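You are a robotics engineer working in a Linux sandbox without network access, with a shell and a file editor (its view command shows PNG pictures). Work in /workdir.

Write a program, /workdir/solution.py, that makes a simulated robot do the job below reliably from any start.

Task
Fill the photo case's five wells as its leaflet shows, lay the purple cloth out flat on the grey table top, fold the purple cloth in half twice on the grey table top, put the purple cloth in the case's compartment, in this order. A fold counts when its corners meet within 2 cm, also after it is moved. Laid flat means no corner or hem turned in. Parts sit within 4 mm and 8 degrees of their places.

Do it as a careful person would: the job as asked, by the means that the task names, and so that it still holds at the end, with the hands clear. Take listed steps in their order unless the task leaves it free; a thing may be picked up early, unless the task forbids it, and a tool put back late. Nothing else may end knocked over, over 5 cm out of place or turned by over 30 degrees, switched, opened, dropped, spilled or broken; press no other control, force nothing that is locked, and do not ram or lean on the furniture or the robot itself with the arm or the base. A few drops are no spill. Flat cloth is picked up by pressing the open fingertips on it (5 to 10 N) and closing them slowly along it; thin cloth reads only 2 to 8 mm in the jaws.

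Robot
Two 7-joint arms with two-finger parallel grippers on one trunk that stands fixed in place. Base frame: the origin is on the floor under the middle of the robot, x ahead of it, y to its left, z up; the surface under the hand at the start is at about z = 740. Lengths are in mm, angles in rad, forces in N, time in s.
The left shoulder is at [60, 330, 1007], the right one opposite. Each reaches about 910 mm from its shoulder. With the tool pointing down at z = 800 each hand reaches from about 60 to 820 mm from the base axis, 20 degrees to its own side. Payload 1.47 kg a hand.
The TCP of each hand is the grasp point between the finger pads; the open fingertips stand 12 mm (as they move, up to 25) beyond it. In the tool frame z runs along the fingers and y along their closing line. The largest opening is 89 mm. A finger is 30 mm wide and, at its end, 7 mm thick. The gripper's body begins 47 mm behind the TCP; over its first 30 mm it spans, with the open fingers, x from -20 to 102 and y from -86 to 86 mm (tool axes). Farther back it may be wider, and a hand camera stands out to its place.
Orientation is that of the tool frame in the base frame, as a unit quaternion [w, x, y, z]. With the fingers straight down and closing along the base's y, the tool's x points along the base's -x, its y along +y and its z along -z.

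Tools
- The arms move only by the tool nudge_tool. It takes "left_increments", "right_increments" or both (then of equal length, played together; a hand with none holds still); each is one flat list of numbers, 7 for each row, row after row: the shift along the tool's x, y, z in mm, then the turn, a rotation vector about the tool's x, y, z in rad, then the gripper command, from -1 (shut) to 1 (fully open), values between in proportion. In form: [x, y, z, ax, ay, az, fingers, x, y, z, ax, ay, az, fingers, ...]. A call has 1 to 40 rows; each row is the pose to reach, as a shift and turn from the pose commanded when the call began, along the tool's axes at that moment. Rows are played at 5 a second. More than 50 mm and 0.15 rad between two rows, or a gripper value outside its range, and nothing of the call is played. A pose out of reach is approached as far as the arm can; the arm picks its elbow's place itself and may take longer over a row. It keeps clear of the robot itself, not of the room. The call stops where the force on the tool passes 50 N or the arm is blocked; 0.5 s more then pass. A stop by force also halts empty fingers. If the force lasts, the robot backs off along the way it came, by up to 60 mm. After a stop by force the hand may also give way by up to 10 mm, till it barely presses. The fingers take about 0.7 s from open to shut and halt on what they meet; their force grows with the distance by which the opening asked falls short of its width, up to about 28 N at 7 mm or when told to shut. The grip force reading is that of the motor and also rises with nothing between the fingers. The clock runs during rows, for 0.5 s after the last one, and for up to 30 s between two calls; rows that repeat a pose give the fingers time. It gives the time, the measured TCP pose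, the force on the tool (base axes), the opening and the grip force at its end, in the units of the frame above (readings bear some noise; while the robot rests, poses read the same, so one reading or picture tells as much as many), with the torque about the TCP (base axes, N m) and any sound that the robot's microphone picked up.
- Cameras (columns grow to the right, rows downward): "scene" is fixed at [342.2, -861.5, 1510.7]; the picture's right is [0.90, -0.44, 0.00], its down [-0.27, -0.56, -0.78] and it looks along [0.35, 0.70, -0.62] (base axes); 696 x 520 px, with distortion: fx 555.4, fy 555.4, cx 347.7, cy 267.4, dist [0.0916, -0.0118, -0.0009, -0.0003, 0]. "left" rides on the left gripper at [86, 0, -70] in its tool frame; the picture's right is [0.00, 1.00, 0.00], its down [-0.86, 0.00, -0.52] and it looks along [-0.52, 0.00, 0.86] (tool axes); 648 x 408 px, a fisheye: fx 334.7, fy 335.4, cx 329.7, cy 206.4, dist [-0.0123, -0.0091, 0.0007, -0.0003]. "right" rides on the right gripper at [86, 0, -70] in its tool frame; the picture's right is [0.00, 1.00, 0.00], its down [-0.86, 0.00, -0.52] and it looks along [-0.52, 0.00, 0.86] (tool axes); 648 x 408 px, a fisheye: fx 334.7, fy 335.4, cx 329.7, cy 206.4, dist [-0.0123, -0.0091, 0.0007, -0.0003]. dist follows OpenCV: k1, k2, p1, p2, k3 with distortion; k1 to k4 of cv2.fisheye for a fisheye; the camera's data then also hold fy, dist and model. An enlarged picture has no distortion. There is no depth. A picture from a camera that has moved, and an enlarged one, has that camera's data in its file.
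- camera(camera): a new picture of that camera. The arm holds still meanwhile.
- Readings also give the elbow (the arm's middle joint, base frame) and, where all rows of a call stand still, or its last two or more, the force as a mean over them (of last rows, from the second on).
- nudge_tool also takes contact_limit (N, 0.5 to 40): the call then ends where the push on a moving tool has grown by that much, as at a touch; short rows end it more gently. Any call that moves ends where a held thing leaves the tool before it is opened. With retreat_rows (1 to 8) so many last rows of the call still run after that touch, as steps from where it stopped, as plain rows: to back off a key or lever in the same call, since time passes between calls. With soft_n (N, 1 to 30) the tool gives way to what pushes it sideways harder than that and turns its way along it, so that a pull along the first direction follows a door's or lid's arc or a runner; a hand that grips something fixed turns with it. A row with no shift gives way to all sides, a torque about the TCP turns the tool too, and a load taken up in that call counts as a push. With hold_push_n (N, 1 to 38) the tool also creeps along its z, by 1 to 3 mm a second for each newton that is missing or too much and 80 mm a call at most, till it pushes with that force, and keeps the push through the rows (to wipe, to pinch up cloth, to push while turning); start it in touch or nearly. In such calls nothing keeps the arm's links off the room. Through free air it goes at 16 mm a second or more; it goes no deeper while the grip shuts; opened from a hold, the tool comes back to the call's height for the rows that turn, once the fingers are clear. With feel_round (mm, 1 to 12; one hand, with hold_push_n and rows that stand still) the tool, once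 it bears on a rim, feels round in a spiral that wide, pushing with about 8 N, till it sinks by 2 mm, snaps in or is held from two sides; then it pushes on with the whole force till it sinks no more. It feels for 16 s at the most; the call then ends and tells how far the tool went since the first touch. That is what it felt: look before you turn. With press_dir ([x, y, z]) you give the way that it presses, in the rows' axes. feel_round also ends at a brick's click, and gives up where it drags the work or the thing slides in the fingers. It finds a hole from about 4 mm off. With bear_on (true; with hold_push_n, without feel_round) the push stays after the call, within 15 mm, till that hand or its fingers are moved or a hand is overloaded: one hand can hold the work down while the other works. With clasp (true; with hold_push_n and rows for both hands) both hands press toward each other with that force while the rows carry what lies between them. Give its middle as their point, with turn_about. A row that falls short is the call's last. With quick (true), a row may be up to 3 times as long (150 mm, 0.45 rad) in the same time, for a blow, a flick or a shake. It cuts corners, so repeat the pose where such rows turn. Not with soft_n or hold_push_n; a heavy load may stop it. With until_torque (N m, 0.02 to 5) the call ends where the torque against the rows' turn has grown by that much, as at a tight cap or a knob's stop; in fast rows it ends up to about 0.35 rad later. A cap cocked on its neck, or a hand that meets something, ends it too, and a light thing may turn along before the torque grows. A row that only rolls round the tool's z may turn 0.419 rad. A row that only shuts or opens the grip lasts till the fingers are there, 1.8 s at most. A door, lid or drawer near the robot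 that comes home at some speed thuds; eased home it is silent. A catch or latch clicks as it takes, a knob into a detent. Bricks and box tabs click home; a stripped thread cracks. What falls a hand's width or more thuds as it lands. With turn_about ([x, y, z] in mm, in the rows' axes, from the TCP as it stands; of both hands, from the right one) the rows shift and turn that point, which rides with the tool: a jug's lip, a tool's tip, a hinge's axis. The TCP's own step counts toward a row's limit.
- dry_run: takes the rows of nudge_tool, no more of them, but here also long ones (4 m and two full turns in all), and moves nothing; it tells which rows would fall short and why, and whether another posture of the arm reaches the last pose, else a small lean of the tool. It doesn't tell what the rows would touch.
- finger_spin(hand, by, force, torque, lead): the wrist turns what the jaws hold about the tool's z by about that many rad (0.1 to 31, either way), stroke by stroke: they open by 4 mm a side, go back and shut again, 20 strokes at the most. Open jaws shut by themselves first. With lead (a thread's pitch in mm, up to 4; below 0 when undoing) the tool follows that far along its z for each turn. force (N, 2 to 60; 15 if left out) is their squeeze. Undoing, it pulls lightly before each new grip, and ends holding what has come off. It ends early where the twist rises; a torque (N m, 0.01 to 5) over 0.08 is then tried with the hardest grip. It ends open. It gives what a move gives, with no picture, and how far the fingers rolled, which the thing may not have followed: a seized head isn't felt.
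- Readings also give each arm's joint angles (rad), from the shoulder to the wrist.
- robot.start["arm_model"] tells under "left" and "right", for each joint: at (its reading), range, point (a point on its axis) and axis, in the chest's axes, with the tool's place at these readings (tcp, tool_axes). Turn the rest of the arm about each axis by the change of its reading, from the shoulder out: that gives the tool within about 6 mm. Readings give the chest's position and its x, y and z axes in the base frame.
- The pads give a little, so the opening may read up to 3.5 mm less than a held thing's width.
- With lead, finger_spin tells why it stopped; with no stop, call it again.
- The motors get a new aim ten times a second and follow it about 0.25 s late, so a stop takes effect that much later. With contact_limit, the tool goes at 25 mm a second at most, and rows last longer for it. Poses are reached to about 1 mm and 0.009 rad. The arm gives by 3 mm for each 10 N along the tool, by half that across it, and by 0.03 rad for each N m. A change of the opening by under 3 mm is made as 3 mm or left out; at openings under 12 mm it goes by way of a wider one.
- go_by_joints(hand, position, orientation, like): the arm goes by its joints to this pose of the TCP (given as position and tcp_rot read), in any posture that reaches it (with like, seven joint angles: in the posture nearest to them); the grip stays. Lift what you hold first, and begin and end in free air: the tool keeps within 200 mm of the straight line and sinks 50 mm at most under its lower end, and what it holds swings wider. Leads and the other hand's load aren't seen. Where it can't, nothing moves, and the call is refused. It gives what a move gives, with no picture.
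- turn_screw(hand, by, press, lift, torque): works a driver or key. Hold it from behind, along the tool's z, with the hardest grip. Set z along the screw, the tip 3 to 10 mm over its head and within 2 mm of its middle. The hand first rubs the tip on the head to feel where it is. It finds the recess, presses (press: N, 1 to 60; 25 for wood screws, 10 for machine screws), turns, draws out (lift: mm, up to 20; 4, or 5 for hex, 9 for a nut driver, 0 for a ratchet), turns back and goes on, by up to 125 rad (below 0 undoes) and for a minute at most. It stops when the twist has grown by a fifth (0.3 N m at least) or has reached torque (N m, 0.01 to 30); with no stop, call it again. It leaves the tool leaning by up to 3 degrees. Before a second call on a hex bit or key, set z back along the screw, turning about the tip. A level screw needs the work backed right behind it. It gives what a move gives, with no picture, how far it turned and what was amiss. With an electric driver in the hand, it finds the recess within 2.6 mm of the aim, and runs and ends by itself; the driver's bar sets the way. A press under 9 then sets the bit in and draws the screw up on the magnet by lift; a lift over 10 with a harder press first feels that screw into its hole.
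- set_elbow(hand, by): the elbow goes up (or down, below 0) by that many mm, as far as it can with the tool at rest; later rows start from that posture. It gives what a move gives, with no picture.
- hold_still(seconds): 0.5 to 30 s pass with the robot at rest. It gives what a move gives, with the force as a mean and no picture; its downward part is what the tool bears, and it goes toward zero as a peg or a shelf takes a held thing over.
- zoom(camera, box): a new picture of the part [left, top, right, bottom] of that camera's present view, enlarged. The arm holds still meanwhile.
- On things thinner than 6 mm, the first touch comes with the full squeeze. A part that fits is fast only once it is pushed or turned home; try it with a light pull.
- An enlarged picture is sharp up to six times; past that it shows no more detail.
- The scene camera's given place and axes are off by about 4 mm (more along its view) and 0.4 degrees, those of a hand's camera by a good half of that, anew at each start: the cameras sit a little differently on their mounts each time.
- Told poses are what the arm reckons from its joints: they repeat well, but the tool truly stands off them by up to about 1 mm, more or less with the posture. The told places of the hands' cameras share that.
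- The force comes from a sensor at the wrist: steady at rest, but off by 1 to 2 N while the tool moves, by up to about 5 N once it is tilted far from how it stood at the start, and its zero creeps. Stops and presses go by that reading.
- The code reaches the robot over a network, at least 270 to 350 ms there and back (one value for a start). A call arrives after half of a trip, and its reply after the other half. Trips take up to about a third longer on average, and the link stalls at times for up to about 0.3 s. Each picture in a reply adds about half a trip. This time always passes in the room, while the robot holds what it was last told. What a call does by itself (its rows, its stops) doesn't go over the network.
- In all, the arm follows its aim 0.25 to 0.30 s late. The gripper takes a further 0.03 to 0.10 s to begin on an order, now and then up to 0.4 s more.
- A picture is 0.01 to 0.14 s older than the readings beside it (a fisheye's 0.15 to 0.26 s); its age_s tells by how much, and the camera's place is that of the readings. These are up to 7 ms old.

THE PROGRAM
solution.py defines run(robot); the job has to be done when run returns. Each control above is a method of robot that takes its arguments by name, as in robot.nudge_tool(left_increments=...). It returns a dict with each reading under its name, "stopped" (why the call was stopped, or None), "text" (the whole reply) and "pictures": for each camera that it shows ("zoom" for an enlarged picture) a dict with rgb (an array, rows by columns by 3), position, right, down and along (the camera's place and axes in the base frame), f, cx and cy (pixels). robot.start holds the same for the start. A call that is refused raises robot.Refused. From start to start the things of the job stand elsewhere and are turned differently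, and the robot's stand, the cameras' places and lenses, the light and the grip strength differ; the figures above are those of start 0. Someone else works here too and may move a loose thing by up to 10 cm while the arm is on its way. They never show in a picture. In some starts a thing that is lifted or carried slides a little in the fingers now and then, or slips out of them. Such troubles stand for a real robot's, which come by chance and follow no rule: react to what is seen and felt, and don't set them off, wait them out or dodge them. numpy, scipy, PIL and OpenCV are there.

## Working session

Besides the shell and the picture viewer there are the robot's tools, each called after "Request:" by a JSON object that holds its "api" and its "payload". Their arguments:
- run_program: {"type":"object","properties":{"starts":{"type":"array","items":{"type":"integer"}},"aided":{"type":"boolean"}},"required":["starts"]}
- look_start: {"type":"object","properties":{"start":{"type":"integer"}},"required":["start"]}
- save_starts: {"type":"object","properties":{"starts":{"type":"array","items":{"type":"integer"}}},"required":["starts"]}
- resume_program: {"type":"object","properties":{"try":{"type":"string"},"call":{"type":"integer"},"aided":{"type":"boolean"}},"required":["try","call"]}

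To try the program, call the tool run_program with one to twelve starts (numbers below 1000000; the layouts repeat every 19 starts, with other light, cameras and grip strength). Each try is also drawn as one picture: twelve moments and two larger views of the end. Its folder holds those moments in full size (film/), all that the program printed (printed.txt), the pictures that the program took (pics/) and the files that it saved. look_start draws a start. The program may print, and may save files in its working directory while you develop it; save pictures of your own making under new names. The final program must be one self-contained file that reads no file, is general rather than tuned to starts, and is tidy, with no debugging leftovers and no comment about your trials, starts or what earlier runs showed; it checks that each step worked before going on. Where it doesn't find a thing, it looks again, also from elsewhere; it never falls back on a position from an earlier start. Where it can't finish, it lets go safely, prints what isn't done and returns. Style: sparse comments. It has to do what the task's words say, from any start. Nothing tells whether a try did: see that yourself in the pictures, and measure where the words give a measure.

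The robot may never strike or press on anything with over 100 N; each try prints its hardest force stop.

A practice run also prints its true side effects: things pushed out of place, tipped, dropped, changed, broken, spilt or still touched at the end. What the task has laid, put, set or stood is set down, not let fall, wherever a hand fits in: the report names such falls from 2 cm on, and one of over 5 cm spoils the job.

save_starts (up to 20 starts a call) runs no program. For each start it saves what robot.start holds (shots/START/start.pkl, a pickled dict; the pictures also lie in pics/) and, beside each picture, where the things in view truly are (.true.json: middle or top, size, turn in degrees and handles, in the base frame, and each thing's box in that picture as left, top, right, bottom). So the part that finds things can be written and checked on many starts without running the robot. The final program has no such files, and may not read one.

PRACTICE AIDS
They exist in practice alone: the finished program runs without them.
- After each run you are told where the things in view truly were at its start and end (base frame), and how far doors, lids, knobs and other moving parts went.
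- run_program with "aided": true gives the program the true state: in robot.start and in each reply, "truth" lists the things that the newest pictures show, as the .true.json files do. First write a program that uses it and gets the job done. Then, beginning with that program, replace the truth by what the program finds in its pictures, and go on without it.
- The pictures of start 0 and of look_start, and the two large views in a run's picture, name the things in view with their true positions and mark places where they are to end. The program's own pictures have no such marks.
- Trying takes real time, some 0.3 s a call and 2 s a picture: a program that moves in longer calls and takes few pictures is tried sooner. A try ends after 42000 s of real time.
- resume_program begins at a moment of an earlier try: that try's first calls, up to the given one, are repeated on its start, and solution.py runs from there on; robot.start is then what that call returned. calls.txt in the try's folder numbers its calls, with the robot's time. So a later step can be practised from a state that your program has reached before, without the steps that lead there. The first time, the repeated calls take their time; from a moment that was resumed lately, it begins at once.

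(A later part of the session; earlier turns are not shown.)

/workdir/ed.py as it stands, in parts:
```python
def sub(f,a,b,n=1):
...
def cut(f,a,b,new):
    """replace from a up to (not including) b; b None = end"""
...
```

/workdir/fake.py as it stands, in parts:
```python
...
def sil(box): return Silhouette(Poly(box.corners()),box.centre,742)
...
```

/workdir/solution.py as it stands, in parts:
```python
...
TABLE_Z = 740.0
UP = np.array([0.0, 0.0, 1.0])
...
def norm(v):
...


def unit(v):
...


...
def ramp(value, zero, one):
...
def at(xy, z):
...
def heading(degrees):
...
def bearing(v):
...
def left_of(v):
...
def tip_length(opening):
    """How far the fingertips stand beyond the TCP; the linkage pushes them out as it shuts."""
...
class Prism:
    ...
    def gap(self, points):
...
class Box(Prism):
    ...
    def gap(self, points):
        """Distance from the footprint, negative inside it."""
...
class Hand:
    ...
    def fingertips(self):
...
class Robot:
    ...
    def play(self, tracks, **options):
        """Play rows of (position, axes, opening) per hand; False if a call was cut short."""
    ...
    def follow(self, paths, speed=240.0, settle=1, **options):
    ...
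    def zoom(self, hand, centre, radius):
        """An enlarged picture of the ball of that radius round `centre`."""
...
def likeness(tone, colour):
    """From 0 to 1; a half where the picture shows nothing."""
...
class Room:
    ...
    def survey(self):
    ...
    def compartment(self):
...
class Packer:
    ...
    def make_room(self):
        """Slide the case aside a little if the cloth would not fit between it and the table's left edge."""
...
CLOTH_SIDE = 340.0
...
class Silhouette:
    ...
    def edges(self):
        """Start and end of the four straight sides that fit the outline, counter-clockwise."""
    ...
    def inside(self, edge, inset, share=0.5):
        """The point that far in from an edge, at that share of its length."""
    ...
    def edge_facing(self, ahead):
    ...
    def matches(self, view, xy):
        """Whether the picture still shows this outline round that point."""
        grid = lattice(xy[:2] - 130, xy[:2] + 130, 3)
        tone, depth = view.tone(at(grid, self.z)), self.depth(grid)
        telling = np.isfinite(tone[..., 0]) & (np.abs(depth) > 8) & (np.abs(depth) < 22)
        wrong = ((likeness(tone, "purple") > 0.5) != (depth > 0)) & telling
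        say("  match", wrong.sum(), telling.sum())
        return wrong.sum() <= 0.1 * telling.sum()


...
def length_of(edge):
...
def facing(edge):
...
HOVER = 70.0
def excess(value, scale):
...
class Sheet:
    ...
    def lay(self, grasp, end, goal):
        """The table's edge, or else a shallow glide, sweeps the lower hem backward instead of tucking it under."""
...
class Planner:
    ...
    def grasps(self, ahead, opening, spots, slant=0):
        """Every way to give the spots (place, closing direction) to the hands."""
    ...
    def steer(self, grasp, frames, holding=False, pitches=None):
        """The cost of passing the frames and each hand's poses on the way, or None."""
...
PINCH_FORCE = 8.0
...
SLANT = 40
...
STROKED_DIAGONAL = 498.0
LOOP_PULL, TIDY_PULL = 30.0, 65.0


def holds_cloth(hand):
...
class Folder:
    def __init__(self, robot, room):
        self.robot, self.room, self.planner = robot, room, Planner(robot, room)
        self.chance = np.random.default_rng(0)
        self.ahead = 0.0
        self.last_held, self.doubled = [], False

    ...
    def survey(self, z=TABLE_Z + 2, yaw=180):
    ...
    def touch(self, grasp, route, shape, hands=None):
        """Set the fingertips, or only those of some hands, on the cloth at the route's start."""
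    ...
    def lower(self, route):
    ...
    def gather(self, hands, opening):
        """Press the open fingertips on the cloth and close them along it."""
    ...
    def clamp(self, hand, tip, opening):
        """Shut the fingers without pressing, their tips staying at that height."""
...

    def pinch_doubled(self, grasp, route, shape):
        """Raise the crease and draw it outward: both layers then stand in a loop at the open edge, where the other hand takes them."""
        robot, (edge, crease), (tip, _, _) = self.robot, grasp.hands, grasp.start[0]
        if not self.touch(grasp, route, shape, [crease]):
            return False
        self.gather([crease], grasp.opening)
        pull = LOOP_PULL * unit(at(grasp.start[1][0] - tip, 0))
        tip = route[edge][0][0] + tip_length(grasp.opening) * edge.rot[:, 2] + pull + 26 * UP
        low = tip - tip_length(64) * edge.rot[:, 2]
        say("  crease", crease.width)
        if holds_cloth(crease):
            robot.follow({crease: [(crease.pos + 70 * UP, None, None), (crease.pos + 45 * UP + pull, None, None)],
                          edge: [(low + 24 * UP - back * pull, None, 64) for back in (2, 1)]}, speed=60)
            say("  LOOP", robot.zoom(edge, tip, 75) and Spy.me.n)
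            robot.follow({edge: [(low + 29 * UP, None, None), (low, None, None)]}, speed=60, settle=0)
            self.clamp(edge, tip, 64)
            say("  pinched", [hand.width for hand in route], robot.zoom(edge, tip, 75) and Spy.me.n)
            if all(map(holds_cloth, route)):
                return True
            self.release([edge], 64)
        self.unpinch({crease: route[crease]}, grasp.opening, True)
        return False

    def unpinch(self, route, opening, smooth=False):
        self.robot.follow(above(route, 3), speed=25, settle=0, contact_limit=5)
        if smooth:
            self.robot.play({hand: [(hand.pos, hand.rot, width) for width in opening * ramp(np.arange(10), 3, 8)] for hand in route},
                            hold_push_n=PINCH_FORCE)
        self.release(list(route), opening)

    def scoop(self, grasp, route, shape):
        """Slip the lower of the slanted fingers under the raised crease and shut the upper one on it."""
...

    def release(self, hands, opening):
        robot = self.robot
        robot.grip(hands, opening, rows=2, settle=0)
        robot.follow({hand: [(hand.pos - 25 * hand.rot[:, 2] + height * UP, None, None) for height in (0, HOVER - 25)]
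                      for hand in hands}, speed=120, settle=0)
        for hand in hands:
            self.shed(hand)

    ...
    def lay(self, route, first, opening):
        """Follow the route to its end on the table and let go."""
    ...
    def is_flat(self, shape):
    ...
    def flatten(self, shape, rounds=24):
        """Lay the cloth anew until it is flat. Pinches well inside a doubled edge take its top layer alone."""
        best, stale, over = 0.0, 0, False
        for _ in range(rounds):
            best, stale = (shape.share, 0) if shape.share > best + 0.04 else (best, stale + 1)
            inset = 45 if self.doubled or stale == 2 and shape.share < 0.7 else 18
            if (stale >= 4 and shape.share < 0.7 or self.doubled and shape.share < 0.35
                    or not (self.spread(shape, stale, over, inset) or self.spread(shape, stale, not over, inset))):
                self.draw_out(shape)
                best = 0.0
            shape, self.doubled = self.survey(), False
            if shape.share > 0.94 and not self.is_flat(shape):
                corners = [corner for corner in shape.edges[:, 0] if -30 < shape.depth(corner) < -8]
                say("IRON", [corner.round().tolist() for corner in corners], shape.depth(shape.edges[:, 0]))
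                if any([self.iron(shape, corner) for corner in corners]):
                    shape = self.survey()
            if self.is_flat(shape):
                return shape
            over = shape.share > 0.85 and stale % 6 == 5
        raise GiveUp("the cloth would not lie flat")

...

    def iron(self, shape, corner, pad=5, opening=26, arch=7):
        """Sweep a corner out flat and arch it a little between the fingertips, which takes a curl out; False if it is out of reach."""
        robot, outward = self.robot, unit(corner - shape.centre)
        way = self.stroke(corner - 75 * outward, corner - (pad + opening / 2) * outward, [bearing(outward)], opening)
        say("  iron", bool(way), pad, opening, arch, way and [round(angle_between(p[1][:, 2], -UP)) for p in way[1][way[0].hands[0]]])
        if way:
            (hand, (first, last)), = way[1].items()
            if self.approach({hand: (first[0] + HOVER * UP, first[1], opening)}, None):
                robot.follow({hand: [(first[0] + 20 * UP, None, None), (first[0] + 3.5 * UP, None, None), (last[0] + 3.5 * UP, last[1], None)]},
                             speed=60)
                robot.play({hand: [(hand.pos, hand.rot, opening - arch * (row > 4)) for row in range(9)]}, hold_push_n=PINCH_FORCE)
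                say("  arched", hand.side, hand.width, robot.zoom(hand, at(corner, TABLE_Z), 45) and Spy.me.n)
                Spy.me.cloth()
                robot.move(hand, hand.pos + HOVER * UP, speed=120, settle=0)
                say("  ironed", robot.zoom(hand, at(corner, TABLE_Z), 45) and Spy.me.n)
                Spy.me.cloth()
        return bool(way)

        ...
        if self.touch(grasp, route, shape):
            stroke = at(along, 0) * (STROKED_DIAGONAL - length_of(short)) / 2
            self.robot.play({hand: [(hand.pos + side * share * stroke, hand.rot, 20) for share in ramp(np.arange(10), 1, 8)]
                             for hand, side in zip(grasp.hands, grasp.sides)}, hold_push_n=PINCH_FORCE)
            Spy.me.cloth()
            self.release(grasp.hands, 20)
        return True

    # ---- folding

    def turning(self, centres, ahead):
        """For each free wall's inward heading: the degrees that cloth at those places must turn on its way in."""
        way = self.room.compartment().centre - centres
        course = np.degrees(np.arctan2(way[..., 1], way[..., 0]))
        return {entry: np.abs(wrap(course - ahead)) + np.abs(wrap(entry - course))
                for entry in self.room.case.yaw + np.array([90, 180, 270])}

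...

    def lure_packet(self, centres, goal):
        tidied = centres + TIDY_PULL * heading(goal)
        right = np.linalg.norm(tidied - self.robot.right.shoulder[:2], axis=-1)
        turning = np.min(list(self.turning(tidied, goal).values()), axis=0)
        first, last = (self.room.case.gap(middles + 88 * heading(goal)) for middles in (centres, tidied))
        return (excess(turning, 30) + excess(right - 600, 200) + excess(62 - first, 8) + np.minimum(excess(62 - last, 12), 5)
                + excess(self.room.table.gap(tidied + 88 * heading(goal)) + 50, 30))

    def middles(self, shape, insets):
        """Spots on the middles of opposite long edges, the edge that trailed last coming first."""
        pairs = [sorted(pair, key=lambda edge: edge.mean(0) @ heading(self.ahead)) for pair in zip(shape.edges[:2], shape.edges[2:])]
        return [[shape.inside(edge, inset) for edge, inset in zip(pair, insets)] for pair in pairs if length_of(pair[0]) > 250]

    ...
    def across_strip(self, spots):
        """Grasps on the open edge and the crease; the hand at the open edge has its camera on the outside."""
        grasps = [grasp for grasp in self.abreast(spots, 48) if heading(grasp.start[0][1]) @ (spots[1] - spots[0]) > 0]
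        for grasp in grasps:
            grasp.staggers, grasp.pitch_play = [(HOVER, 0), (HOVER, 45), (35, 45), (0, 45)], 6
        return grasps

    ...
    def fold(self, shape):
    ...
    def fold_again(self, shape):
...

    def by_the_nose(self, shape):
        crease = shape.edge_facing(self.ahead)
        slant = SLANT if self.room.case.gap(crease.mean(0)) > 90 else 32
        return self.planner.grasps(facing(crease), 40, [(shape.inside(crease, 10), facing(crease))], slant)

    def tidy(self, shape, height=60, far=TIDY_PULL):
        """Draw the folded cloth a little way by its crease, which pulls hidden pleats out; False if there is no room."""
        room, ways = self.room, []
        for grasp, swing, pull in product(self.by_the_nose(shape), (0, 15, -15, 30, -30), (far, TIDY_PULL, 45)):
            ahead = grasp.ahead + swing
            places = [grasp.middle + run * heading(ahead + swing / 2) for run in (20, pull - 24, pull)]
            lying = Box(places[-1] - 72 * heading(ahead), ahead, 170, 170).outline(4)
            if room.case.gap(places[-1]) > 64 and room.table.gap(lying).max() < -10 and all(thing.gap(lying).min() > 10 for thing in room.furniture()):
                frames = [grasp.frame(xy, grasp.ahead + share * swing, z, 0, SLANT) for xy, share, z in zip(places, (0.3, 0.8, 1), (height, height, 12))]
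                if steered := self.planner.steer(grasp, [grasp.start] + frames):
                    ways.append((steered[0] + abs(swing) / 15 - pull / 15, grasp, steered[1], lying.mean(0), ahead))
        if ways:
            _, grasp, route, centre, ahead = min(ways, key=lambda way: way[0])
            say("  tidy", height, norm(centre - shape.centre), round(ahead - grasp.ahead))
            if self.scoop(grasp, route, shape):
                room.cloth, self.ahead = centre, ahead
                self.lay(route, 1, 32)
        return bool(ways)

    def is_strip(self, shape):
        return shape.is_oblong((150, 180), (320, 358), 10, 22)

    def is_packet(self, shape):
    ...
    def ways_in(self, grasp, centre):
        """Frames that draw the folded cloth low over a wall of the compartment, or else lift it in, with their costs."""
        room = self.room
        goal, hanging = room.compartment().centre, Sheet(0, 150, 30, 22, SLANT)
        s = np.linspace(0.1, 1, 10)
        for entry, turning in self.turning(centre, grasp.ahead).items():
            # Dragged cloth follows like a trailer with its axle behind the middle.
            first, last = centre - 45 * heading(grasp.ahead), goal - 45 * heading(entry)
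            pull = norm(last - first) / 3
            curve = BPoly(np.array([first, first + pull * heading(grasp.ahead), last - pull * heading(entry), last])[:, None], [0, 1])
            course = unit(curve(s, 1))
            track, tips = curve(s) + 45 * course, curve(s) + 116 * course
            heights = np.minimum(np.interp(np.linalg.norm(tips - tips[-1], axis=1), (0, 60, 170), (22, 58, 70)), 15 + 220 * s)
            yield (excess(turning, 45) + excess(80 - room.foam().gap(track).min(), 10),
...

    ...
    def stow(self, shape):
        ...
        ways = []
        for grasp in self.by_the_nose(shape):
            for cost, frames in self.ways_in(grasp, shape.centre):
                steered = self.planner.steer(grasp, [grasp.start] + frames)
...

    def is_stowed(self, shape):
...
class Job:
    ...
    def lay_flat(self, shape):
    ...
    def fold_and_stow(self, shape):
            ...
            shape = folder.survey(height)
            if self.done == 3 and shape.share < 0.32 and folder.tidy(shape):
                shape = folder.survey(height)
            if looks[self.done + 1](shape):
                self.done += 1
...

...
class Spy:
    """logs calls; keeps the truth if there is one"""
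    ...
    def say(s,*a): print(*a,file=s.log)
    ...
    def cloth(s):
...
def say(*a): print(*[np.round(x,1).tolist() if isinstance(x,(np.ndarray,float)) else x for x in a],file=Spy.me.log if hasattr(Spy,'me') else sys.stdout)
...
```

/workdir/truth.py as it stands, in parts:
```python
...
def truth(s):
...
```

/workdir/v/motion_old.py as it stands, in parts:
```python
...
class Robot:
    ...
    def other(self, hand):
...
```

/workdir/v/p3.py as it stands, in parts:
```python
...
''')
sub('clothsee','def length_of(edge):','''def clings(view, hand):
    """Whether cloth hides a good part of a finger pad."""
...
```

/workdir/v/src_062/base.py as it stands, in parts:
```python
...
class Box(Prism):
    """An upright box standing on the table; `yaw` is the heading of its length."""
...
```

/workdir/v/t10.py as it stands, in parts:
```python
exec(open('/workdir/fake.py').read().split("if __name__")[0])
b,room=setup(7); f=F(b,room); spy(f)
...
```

```bash
cd /workdir; cp -r src v/src_063; cat > v/p75.py <<'E'
from ed import *
sub('clothsee','wrong = ((likeness(tone, "purple") > 0.5) != (depth > 0)) & telling','wrong = ((likeness(tone, "sheen") > 0.7) != (depth > 0)) & telling')
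sub('cloth','LOOP_PULL, TIDY_PULL = 30.0, 65.0\n','LOOP_PULL = 30.0\nLOOP_STAGES = [(0, 0, 40, 12), (70, 0, 40, 12), (45, 30, 40, 20), (45, 30, 40, 26)]\n')
cut('cloth','    def pinch_doubled(','    def unpinch(','''    def pinch_doubled(self, grasp, route, shape):
        """Raise the crease and draw it outward: both layers then rise in a loop between the open fingers at the other edge."""
        robot, (edge, crease), (tip, _, _) = self.robot, grasp.hands, grasp.start[0]
        if not self.touch(grasp, route, shape, [crease]):
            return False
        self.gather([crease], grasp.opening)
        say("  crease", crease.width)
        if holds_cloth(crease):
            outward, fingers, start = unit(at(grasp.start[1][0] - tip, 0)), edge.rot[:, 2], crease.pos
            tip = route[edge][0][0] + tip_length(grasp.opening) * fingers
            if getattr(self, "seed", 0):  # dev
                self.lower({edge: route[edge]}); robot.play({edge: [(edge.pos, edge.rot, w) for w in (48, 48, 48, 40, 32, self.seed, self.seed)]}, hold_push_n=PINCH_FORCE)  # dev
            for lift, pull, opening, height in LOOP_STAGES:
                robot.follow({crease: [(start + lift * UP + pull * outward, None, None)],
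                              edge: [(tip + height * UP + pull * outward - tip_length(opening) * fingers, None, opening)]}, speed=60, settle=0)
                say("  LOOP", lift and robot.zoom(edge, tip + 26 * UP + pull * outward, 75) and Spy.me.n)
            self.clamp(edge, tip + height * UP + pull * outward, opening)
            say("  pinched", [hand.width for hand in route], robot.zoom(edge, tip + 26 * UP + pull * outward, 75) and Spy.me.n)
            if all(map(holds_cloth, route)):
                return True
            self.release([edge], 40)
        self.unpinch({crease: route[crease]}, grasp.opening, True)
        return False

''')
sub('cloth','''    def release(self, hands, opening):''','''    def nip(self, grasp, route, shape):
        """Pin the cloth with one finger just behind its crease, and turn the crease up with the other."""
        (hand, ((position, rot, _), *_)), = route.items()
        outward = at(heading(grasp.ahead), 0) / 2
        if self.touch(grasp, {hand: [(position + (grasp.opening - 4) * outward, rot, None)]}, shape):
            self.robot.play({hand: [(hand.pos - (grasp.opening - max(width, 4)) * outward, hand.rot, width)
                                    for width in [grasp.opening] * 4 + [*np.arange(grasp.opening - 6, 14, -6), 0, 0]]}, hold_push_n=4)
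            say("  nipped", hand.width, self.robot.zoom(hand, hand.fingertips(), 60) and Spy.me.n)
            Spy.me.cloth()
            if holds_cloth(hand):
                return True
            self.release([hand], grasp.opening)
        return False

    def release(self, hands, opening):''')
cut('cloth','            if shape.share > 0.94 and not self.is_flat(shape):','            if self.is_flat(shape):\n                return shape','')
cut('cloth','    def iron(','    # ---- folding','''    def stretch(self, shape, ends, length, inset, force):
        """Press on the cloth near two points of its outline and slide them that far apart; False if the arms cannot."""
        along = unit(ends[1] - ends[0])
        ways = [(*steered, grasp) for closing in (bearing(along), bearing(along) + 90)
                for grasp in self.planner.grasps(bearing(along) - 90, 20, [(ends[0] + inset * along, closing), (ends[1] - inset * along, closing)])
                if (steered := self.planner.steer(grasp, [grasp.start]))]
        if ways:
            _, route, grasp = min(ways, key=lambda way: way[0])
            if self.touch(grasp, route, shape):
                stroke = at(along, 0) * (length - length_of(ends)) / 2
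                self.robot.play({hand: [(hand.pos + side * share * stroke, hand.rot, 20) for share in ramp(np.arange(10), 1, 8)]
                                 for hand, side in zip(grasp.hands, grasp.sides)}, hold_push_n=force)
                Spy.me.cloth()
                self.release(grasp.hands, 20)
        return bool(ways)

    def square_up(self, shape):
        """Where the weave is askew, stroke the cloth outward along its shorter diagonal; True if that was tried."""
        short, long = sorted((shape.edges[::2, 0], shape.edges[1::2, 0]), key=length_of)
        say("  diagonals", length_of(short), length_of(long))
        return length_of(long) - length_of(short) > 7 and self.stretch(shape, short, STROKED_DIAGONAL, 45, PINCH_FORCE)

    def smooth_strip(self, shape):
        return self.stretch(shape, [shape.edge_facing(self.ahead + side).mean(0) for side in (90, -90)], CLOTH_SIDE + 6, 32, 5)

''')
cut('cloth','    def lure_packet(','    def middles(','''    def lure_packet(self, centres, goal):
        right = np.linalg.norm(centres - self.robot.right.shoulder[:2], axis=-1)
        turning = np.min(list(self.turning(centres, goal).values()), axis=0)
        return excess(turning, 30) + excess(right - 600, 200) + excess(62 - self.room.case.gap(centres + 88 * heading(goal)), 8)

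''')
sub('cloth','grasp.staggers, grasp.pitch_play = [(HOVER, 0), (HOVER, 45), (35, 45), (0, 45)], 6','grasp.staggers, grasp.pitch_play = [(HOVER, 0), (35, 0), (10, 40), (10, 70)], 6')
cut('cloth','    def by_the_nose(','    def is_strip(','''    def by_the_nose(self, shape, low):
        crease = shape.edge_facing(self.ahead)
        inset, slant = (21, 8) if low else (10, SLANT if self.room.case.gap(crease.mean(0)) > 90 else 32)
        return self.planner.grasps(facing(crease), 40, [(shape.inside(crease, inset), facing(crease))], slant)

''')
sub('cloth','curve(s) + 116 * course','curve(s) + (41 + norm(grasp.middle - centre)) * course')
sub('cloth','for grasp in self.by_the_nose(shape):\n            for cost','for grasp in self.by_the_nose(shape, self.low_nose):\n            for cost')
sub('cloth','''        if self.scoop(grasp, route, shape):
            room.cloth = room.compartment().centre
            self.lay(route, 1, 32)
        return True''','''        if (self.nip if self.low_nose else self.scoop)(grasp, route, shape):
            room.cloth = room.compartment().centre
            self.lay(route, 1, 32)
        else:
            self.low_nose = not self.low_nose
        return True''')
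sub('cloth','self.last_held, self.doubled = [], False','self.last_held, self.doubled, self.low_nose = [], False, False')
sub('main','''            if self.done == 3 and shape.share < 0.32 and folder.tidy(shape):
                shape = folder.survey(height)
''','''            if self.done == 3 and shape.share > 0.35 and not folder.is_strip(shape) and folder.smooth_strip(shape):
                shape = folder.survey(height - 4.5)
''')
E
PYTHONPATH=. python3 v/p75.py; cat ed.py; cat build.py
cat > v/x_64.py <<'E'

Spy.cap=58*60
VARS=dict(A=(0,[(0,0,40,12),(70,0,40,12),(45,30,40,20),(45,30,40,26)]),
 B=(0,[(0,0,40,12),(45,30,40,20),(45,30,40,26)]),
 C=(0,[(0,0,72,10),(70,0,44,10),(45,30,24,18),(45,30,24,26)]),
 D=(24,[(0,0,30,8),(55,12,30,12),(45,30,30,22),(45,30,30,26)]),
 E=(0,[(0,0,56,8),(60,0,30,8),(32,18,22,12)]))
_pd0=Folder.pinch_doubled
def _pd(self,grasp,route,shape):
    global LOOP_STAGES
    x=Spy.me; b=self.robot; name='ABCDE'[self.k%5]; self.k+=1; self.seed,LOOP_STAGES=VARS[name]
    real=time.time()-x.t0>40*60; say('VAR',name,real)
    if not _pd0(self,grasp,route,shape): say('  PROXY',name,'fail'); return False
    e,c=grasp.hands; b.follow({h:[(h.pos+40*UP,None,None)] for h in route},speed=60)
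    C=x.cloth(); n=unit(e.fingertips()[:2]-c.fingertips()[:2]); D=C[:,:2]-c.fingertips()[:2]; P=np.c_[D@left_of(n),D@n,C[:,2]-741]; M=P.copy(); M[:,0]=abs(M[:,0])
    say('  PROXY',name,round(np.linalg.norm(M[:,None,:2]-M[:,:2],axis=2).max()),[h.width for h in route],P.round().T,b.zoom(e,e.fingertips()-20*UP,75) and x.n)
    if real and 2.3<e.width<9: return True
    b.follow({h:[(h.pos-40*UP,None,None)] for h in route},speed=60); self.release(list(route),40); return False
Folder.pinch_doubled=_pd
_survey0=Folder.survey
def _survey(self,z=TABLE_Z+2,yaw=180):
    s=_survey0(self,z,yaw); x=Spy.me; C=np.array(x.truth['purple cloth']['own_corners'])
    if z>TABLE_Z+3 and s.share<0.6:
        a=heading(self.ahead); D=C-C.mean(0)
        say('  REP fwd',(D[:,:2]@a).round(),'lat',(D[:,:2]@left_of(a)).round(),'z',C[:,2]-741)
    return s
Folder.survey=_survey
def _work(self):
    x=Spy.me; f=self.folder; f.chance=np.random.default_rng(x.no); f.k=x.no; f.low_nose=x.no%3>0
    self.room.survey(); self.done=1; self.packer.make_room()
    s=f.survey()
    while 1:
        s=self.lay_flat(s); say('PHASE fold the cloth'); f.fold(s); s=f.survey(745)
        while f.is_strip(s):
            say('PHASE fold the cloth again')
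            if not f.fold_again(s): say('NO WAY'); break
            s=f.survey(747)
            if s.share<0.3:
                s=f.survey(749)
                for _ in range(4):
                    f.is_packet(s); say('PHASE put'); f.stow(s); s=f.survey(754)
                    if f.is_stowed(s): say('SUCCESS'); return
                return
            for _ in range(2):
                say('PHASE smooth'); ok=f.smooth_strip(s); s=f.survey(745)
                if not ok: say('NO SMOOTH')
                if not ok or f.is_strip(s): break
        say('PHASE again')
Job.work=_work
E
python3 build.py dev v/x_64.py; python3 -m pyflakes solution.py 2>/dev/null | head; cat fake.py | head -60
```

```text
def sub(f,a,b,n=1):
    f=f if '/' in f else f'/workdir/src/{f}.py'
    s=open(f).read(); assert a in s,(f,a); open(f,'w').write(s.replace(a,b) if n==0 else s.replace(a,b,n))
def cut(f,a,b,new):
    """replace from a up to (not including) b; b None = end"""
    f=f if '/' in f else f'/workdir/src/{f}.py'
    s=open(f).read(); i=s.index(a); j=len(s) if b is None else s.index(b,i+1); open(f,'w').write(s[:i]+new+s[j:])
"""build.py [dev]: dev = thin loader of a frozen copy with logging; else the final file"""
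import sys,re,time
src=''.join(open(f'/workdir/src/{f}.py').read() for f in open('/workdir/src/ORDER').read().split())
if sys.argv[1:]:
    spy=open('/workdir/dev.py').read(); spy=spy[spy.index('class Spy'):]
    out=src+'\nimport sys,time,pickle,os,json\n'+spy
    for f in sys.argv[2:]: out+=open(f).read()
else:
    lines=[l for l in src.split('\n') if not re.match(r'\s*(say\(|Spy\.me)',l) and not l.endswith('# dev')]
    out='\n'.join(lines)
compile(out,'solution.py','exec'); open('/workdir/solution.py','w').write(out); print(len(out.split('\n')),'lines')
2333 lines
"""offline planner test with a fake robot and synthetic cloth"""
exec(open("/workdir/lay.py").read().split("if _"+"_name")[0])
import time
class Poly:
    """a view that shows a purple polygon"""
    def __init__(s,pts): s.p=np.array(pts,float)
    def tone(s,P):
        inside=Prism(s.p,0).gap(P)<0
        return np.where(inside[...,None],[0.3,-0.5,-0.5],[0,0,0])
def setup(n):
    T=truth(n)
    class Api: start=pickle.load(open(f'/workdir/shots/{n}/start.pkl','rb'))
    b=Robot(Api); room=Room(b)
    room.table=Box(T['grey table top']['top'],0,797,920); c=T['orange photo case']
    room.case=Box(c['centre'],bearing(np.subtract(T["case's compartment"]['top'],c['centre'])),336,216,766)
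    if n==3: room.case=Box([479,-105],83.7,336,216,766)
    for k,t in T.items():
        if 'leaflet' in k: room.leaflet=Box(t['centre'],t['yaw'],*t['size'][:2],1010)
    for k,y in zip(KINDS,(-70,-35,0,35,70)): room.parts[k]=Part(k,at(room.case.point([-90,y]),752+k.height/2),UP)
    return b,room
class F(Folder):
    def pinch(s,grasp,route,shape=None,closing=0): s.got=(grasp,route); return False
    scoop=touch=pinch_doubled=pinch
def spy(f):
    old=f.planner.best_way
    def bw(*a,**k): f.way=old(*a,**k); return f.way
    f.planner.best_way=bw
def sil(box): return Silhouette(Poly(box.corners()),box.centre,742)
def heap(n):
    s=[s for s in pickle.load(open('v/set.pkl','rb')) if s['k']==0 and int(s['d'].split('start')[1])%19==n][-1]
    v=load(f"{s['d']}/pk/{s['n']:03d}.pkl"); first=[load(g) for g in sorted(glob.glob(s['d']+'/pk/*.pkl'))[:2]]; v.cast=colour_cast([g for g in first if g.side==v.side][0])
    print('  true',s['C'][[1,0],:2].round().tolist()); return Silhouette(v,s['c'],742)
if __name__=='__main__':
  for n in map(int,sys.argv[1:]):
    b,room=setup(n); f=F(b,room); spy(f); print('== layout',n,'comp',room.compartment().centre.round(),round(room.case.yaw),'brink',round(room.table.centre[0]-398),'left',round(room.table.centre[1]+460)); t=time.time()
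    box=Box(truth(n)['purple cloth']['centre'],20,190,170)
    for i in range(int(os.environ.get('R',3))):
        f.hems=(lambda sh,ins,a=f.way[2]+180*(i==1): [(d+5*(abs(wrap(bearing(sp[1][0]-sp[0][0])-90-a))>45),sp) for d,sp in Folder.hems(f,sh,ins)]) if i else f.hems
        if not f.spread(sil(box) if i else heap(n),0,False,18): print('NO SPREAD'); break
        box=Box(f.way[1]-150*heading(f.way[2]),f.way[2],340,340)
    for sg in (1,-1):
        if not f.square_up(Silhouette(Poly(box.corners()+sg*8*np.outer([1,1,-1,-1],box.axes[0])),box.centre,742)): print('NO SQUARE')
    if not f.fold(sil(box)): print('NO FOLD1'); continue
    box=Box(f.way[1]-70*heading(f.way[2]),f.way[2],168,340)
    f.ahead=f.way[2]
    if not f.fold_again(sil(box)): print('NO FOLD2'); continue
    box=Box(f.way[1]-70*heading(f.way[2]),f.way[2],165,168); f.ahead=f.way[2]
    if not f.tidy(sil(box)): print('NO TIDY')
    else: box=Box(box.centre+65*heading(f.ahead),f.ahead,165,168)
    b.rearrange=lambda g:0; room.look_for_case=lambda:0
    if not f.stow(sil(box)): print('NO STOW')
    print('  %.1fs'%(time.time()-t))
```

```bash
cd /workdir; python3 - <<'E'
from ed import *
sub('/workdir/fake.py',"""    if not f.tidy(sil(box)): print('NO TIDY')
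    else: box=Box(box.centre+65*heading(f.ahead),f.ahead,165,168)
""","")
sub('/workdir/fake.py',"    if not f.stow(sil(box)): print('NO STOW')","    for _ in range(2):\n        if not f.stow(sil(box)): print('NO STOW')")
sub('/workdir/fake.py',"scoop=touch=","scoop=nip=touch=")
sub('/workdir/fake.py',"    if not f.fold_again(","    if not f.smooth_strip(sil(Box(box.centre,box.yaw,168,230))): print('NO SMOOTH')\n    if not f.fold_again(")
sub('/workdir/v/x_64.py',"if real and 2.3<e.width<9: return True","if real and 2.3<e.width<9: self.laid=True; return True")
sub('/workdir/v/x_64.py',"if s.share<0.3:","if getattr(f,'laid',0):")
E
python3 build.py dev v/x_64.py; (R=1 python3 fake.py 0 1 2 3 4 5 6 7 8 9 > v/f1.txt 2>&1 &  R=1 python3 fake.py 10 11 12 13 14 15 16 17 18 > v/f2.txt 2>&1; wait); cat v/f1.txt v/f2.txt | grep "==\|NO\|Error\|stow\|s$" | cut -c1-170
```

```text
2333 lines
== layout 0 comp [ 617. -127.] 6 brink 301 left 450
  stow 0.3 right -60 [[568.0, 41.0, 769.0], [631.0, -74.0, 826.0], [626.0, -212.0, 781.0]] [32, 40, 40, 40, 40, 40, 40, 40, 40, 40, 40]
  stow 0.7 right -60 [[558.0, 59.0, 773.0], [624.0, -62.0, 828.0], [625.0, -201.0, 781.0]] [8, 20, 30, 30, 30, 30, 30, 30, 30, 30, 40]
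  35.2s
== layout 1 comp [ 627. -297.] -8 brink 301 left 300
  stow 0.3 right -75 [[565.0, -34.0, 767.0], [651.0, -197.0, 829.0], [615.0, -382.0, 781.0]] [40, 40, 40, 40, 40, 40, 40, 40, 40, 40, 40]
  stow 0.9 right -75 [[559.0, -11.0, 773.0], [647.0, -183.0, 833.0], [617.0, -371.0, 781.0]] [8, 20, 32, 32, 32, 32, 32, 32, 32, 32, 40]
  31.2s
== layout 2 comp [ 535. -250.] 9 brink 251 left 350
  stow 0.0 right -75 [[489.0, -86.0, 769.0], [536.0, -205.0, 825.0], [549.0, -334.0, 781.0]] [32, 40, 40, 40, 40, 40, 40, 40, 40, 40, 40]
  stow 0.4 right -75 [[484.0, -66.0, 773.0], [532.0, -191.0, 828.0], [547.0, -323.0, 781.0]] [8, 20, 30, 30, 30, 30, 30, 30, 30, 30, 40]
  31.1s
== layout 3 comp [485. -49.] 84 brink 201 left 450
  stow 3.0 left -60 [[433.0, 131.0, 769.0], [520.0, 19.0, 830.0], [477.0, -121.0, 787.0]] [32, 32, 32, 32, 32, 32, 30, 20, 20, 20, 8]
  stow 2.9 left -60 [[423.0, 149.0, 773.0], [511.0, 26.0, 830.0], [478.0, -110.0, 787.0]] [8, 20, 32, 32, 32, 32, 32, 32, 32, 32, 8]
  47.4s
== layout 4 comp [ 576. -157.] -3 brink 201 left 450
  stow 0.2 right -75 [[534.0, 14.0, 769.0], [600.0, -105.0, 826.0], [571.0, -242.0, 781.0]] [32, 40, 40, 40, 40, 40, 40, 40, 40, 40, 40]
  stow 0.8 right -75 [[529.0, 34.0, 773.0], [596.0, -91.0, 829.0], [572.0, -231.0, 781.0]] [8, 20, 32, 32, 32, 32, 32, 32, 32, 32, 40]
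  37.8s
== layout 5 comp [372. -53.] 100 brink 201 left 450
  stow 3.1 left -60 [[392.0, 128.0, 771.0], [368.0, -10.0, 826.0], [392.0, -124.0, 789.0]] [33, 41, 41, 41, 41, 41, 41, 41, 41, 36, 19]
  stow 2.4 left -60 [[378.0, 144.0, 773.0], [362.0, 4.0, 827.0], [383.0, -113.0, 787.0]] [8, 20, 30, 30, 30, 30, 30, 30, 30, 30, 8]
  49.1s
== layout 6 comp [ 568. -209.] -14 brink 251 left 400
  stow 0.5 right -75 [[564.0, -21.0, 769.0], [606.0, -155.0, 827.0], [547.0, -292.0, 781.0]] [32, 40, 40, 40, 40, 40, 40, 40, 40, 40, 40]
  stow 1.0 right -75 [[559.0, -1.0, 773.0], [604.0, -141.0, 830.0], [550.0, -281.0, 781.0]] [8, 20, 32, 32, 32, 32, 32, 32, 32, 32, 40]
  40.4s
== layout 7 comp [485. -70.] 44 brink 201 left 450
  stow 0.2 right -60 [[403.0, 86.0, 769.0], [435.0, -46.0, 826.0], [544.0, -131.0, 781.0]] [32, 40, 40, 40, 40, 40, 40, 40, 40, 40, 40]
  stow 0.7 right -60 [[393.0, 104.0, 773.0], [428.0, -33.0, 829.0], [537.0, -123.0, 781.0]] [8, 20, 32, 32, 32, 32, 32, 32, 32, 32, 40]
  47.4s
== layout 8 comp [ 507. -162.] 179 brink 301 left 450
  stow 0.1 right -75 [[519.0, 9.0, 769.0], [515.0, -119.0, 825.0], [505.0, -247.0, 781.0]] [32, 40, 40, 40, 40, 40, 40, 40, 40, 40, 40]
  stow 0.5 right -75 [[514.0, 29.0, 773.0], [514.0, -105.0, 827.0], [506.0, -236.0, 781.0]] [8, 20, 30, 30, 30, 30, 30, 30, 30, 30, 40]
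  36.3s
== layout 9 comp [ 479. -286.] 16 brink 201 left 300
  stow 0.0 right -75 [[429.0, -111.0, 769.0], [466.0, -239.0, 826.0], [502.0, -368.0, 781.0]] [32, 40, 40, 40, 40, 40, 40, 40, 40, 40, 40]
  stow 0.4 right -75 [[424.0, -91.0, 773.0], [462.0, -225.0, 828.0], [499.0, -358.0, 781.0]] [8, 20, 30, 30, 30, 30, 30, 30, 30, 30, 40]
  31.7s
== layout 10 comp [588. -97.] 93 brink 251 left 400
  stow 6.1 left -45 [[508.0, 90.0, 771.0], [597.0, -18.0, 836.0], [583.0, -166.0, 791.0]] [33, 34, 34, 34, 24, 19, 19, 19, 21, 21, 21]
  stow 6.0 left -45 [[494.0, 105.0, 775.0], [590.0, -9.0, 836.0], [582.0, -155.0, 791.0]] [13, 34, 34, 34, 24, 19, 19, 19, 19, 21, 21]
  39.1s
== layout 11 comp [ 544. -153.] 22 brink 251 left 400
  stow 0.3 right -45 [[512.0, 18.0, 769.0], [533.0, -114.0, 825.0], [576.0, -232.0, 781.0]] [32, 40, 40, 40, 40, 40, 40, 40, 40, 40, 40]
  stow 0.7 right -45 [[497.0, 33.0, 773.0], [527.0, -100.0, 827.0], [572.0, -222.0, 781.0]] [8, 20, 30, 30, 30, 30, 30, 30, 30, 30, 40]
  33.7s
== layout 12 comp [ 633. -222.] 3 brink 251 left 400
  stow 0.1 right -75 [[580.0, -14.0, 767.0], [640.0, -152.0, 828.0], [637.0, -307.0, 781.0]] [40, 40, 40, 40, 40, 40, 40, 40, 40, 40, 40]
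  stow 0.5 right -75 [[574.0, 9.0, 773.0], [635.0, -138.0, 830.0], [637.0, -296.0, 781.0]] [8, 20, 30, 30, 30, 30, 30, 30, 30, 30, 40]
  32.9s
== layout 13 comp [ 493. -184.] -4 brink 201 left 450
  stow 0.9 right -60 [[538.0, 1.0, 769.0], [509.0, -135.0, 828.0], [487.0, -269.0, 781.0]] [32, 32, 32, 32, 32, 32, 32, 32, 32, 32, 40]
  stow 1.1 right -60 [[528.0, 19.0, 773.0], [508.0, -124.0, 828.0], [488.0, -258.0, 781.0]] [8, 20, 32, 32, 32, 32, 32, 32, 32, 32, 40]
  39.9s
== layout 14 comp [ 472. -239.] -1 brink 201 left 400
  stow 0.0 right -90 [[470.0, -24.0, 767.0], [474.0, -172.0, 828.0], [470.0, -324.0, 781.0]] [40, 40, 40, 40, 40, 40, 40, 40, 40, 40, 40]
  stow 0.4 right -90 [[470.0, -1.0, 773.0], [474.0, -158.0, 830.0], [471.0, -313.0, 781.0]] [8, 20, 30, 30, 30, 30, 30, 30, 30, 30, 40]
  38.2s
== layout 15 comp [ 410. -112.] 163 brink 201 left 450
  stow 0.5 right -75 [[429.0, 74.0, 769.0], [449.0, -63.0, 826.0], [386.0, -194.0, 781.0]] [32, 40, 40, 40, 40, 40, 40, 40, 40, 40, 40]
  stow 1.1 right -75 [[424.0, 94.0, 773.0], [449.0, -48.0, 829.0], [389.0, -183.0, 781.0]] [8, 20, 32, 32, 32, 32, 32, 32, 32, 32, 40]
  44.9s
== layout 16 comp [561. -71.] 84 brink 251 left 450
  stow 4.7 left -45 [[540.0, 133.0, 769.0], [586.0, -4.0, 833.0], [546.0, -144.0, 789.0]] [41, 41, 41, 36, 34, 34, 24, 19, 19, 19, 19]
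  stow 4.7 left -45 [[524.0, 150.0, 775.0], [581.0, 6.0, 833.0], [548.0, -133.0, 789.0]] [13, 24, 36, 36, 34, 34, 34, 24, 24, 24, 19]
  44.5s
== layout 17 comp [612. -88.] 12 brink 250 left 500
  stow 1.9 right -30 [[574.0, 107.0, 769.0], [616.0, -31.0, 828.0], [630.0, -171.0, 781.0]] [41, 41, 41, 41, 41, 41, 41, 41, 41, 41, 40]
  stow 1.7 right -30 [[556.0, 122.0, 773.0], [614.0, -16.0, 829.0], [627.0, -160.0, 781.0]] [8, 20, 30, 32, 32, 32, 32, 32, 32, 32, 40]
  35.1s
== layout 18 comp [ 615. -196.] 9 brink 351 left 400
  stow 0.0 right -75 [[550.0, 11.0, 767.0], [611.0, -127.0, 828.0], [629.0, -280.0, 781.0]] [40, 40, 40, 40, 40, 40, 40, 40, 40, 40, 40]
  stow 0.4 right -75 [[544.0, 34.0, 773.0], [606.0, -113.0, 830.0], [627.0, -270.0, 781.0]] [8, 20, 30, 30, 30, 30, 30, 30, 30, 30, 40]
  35.6s
```

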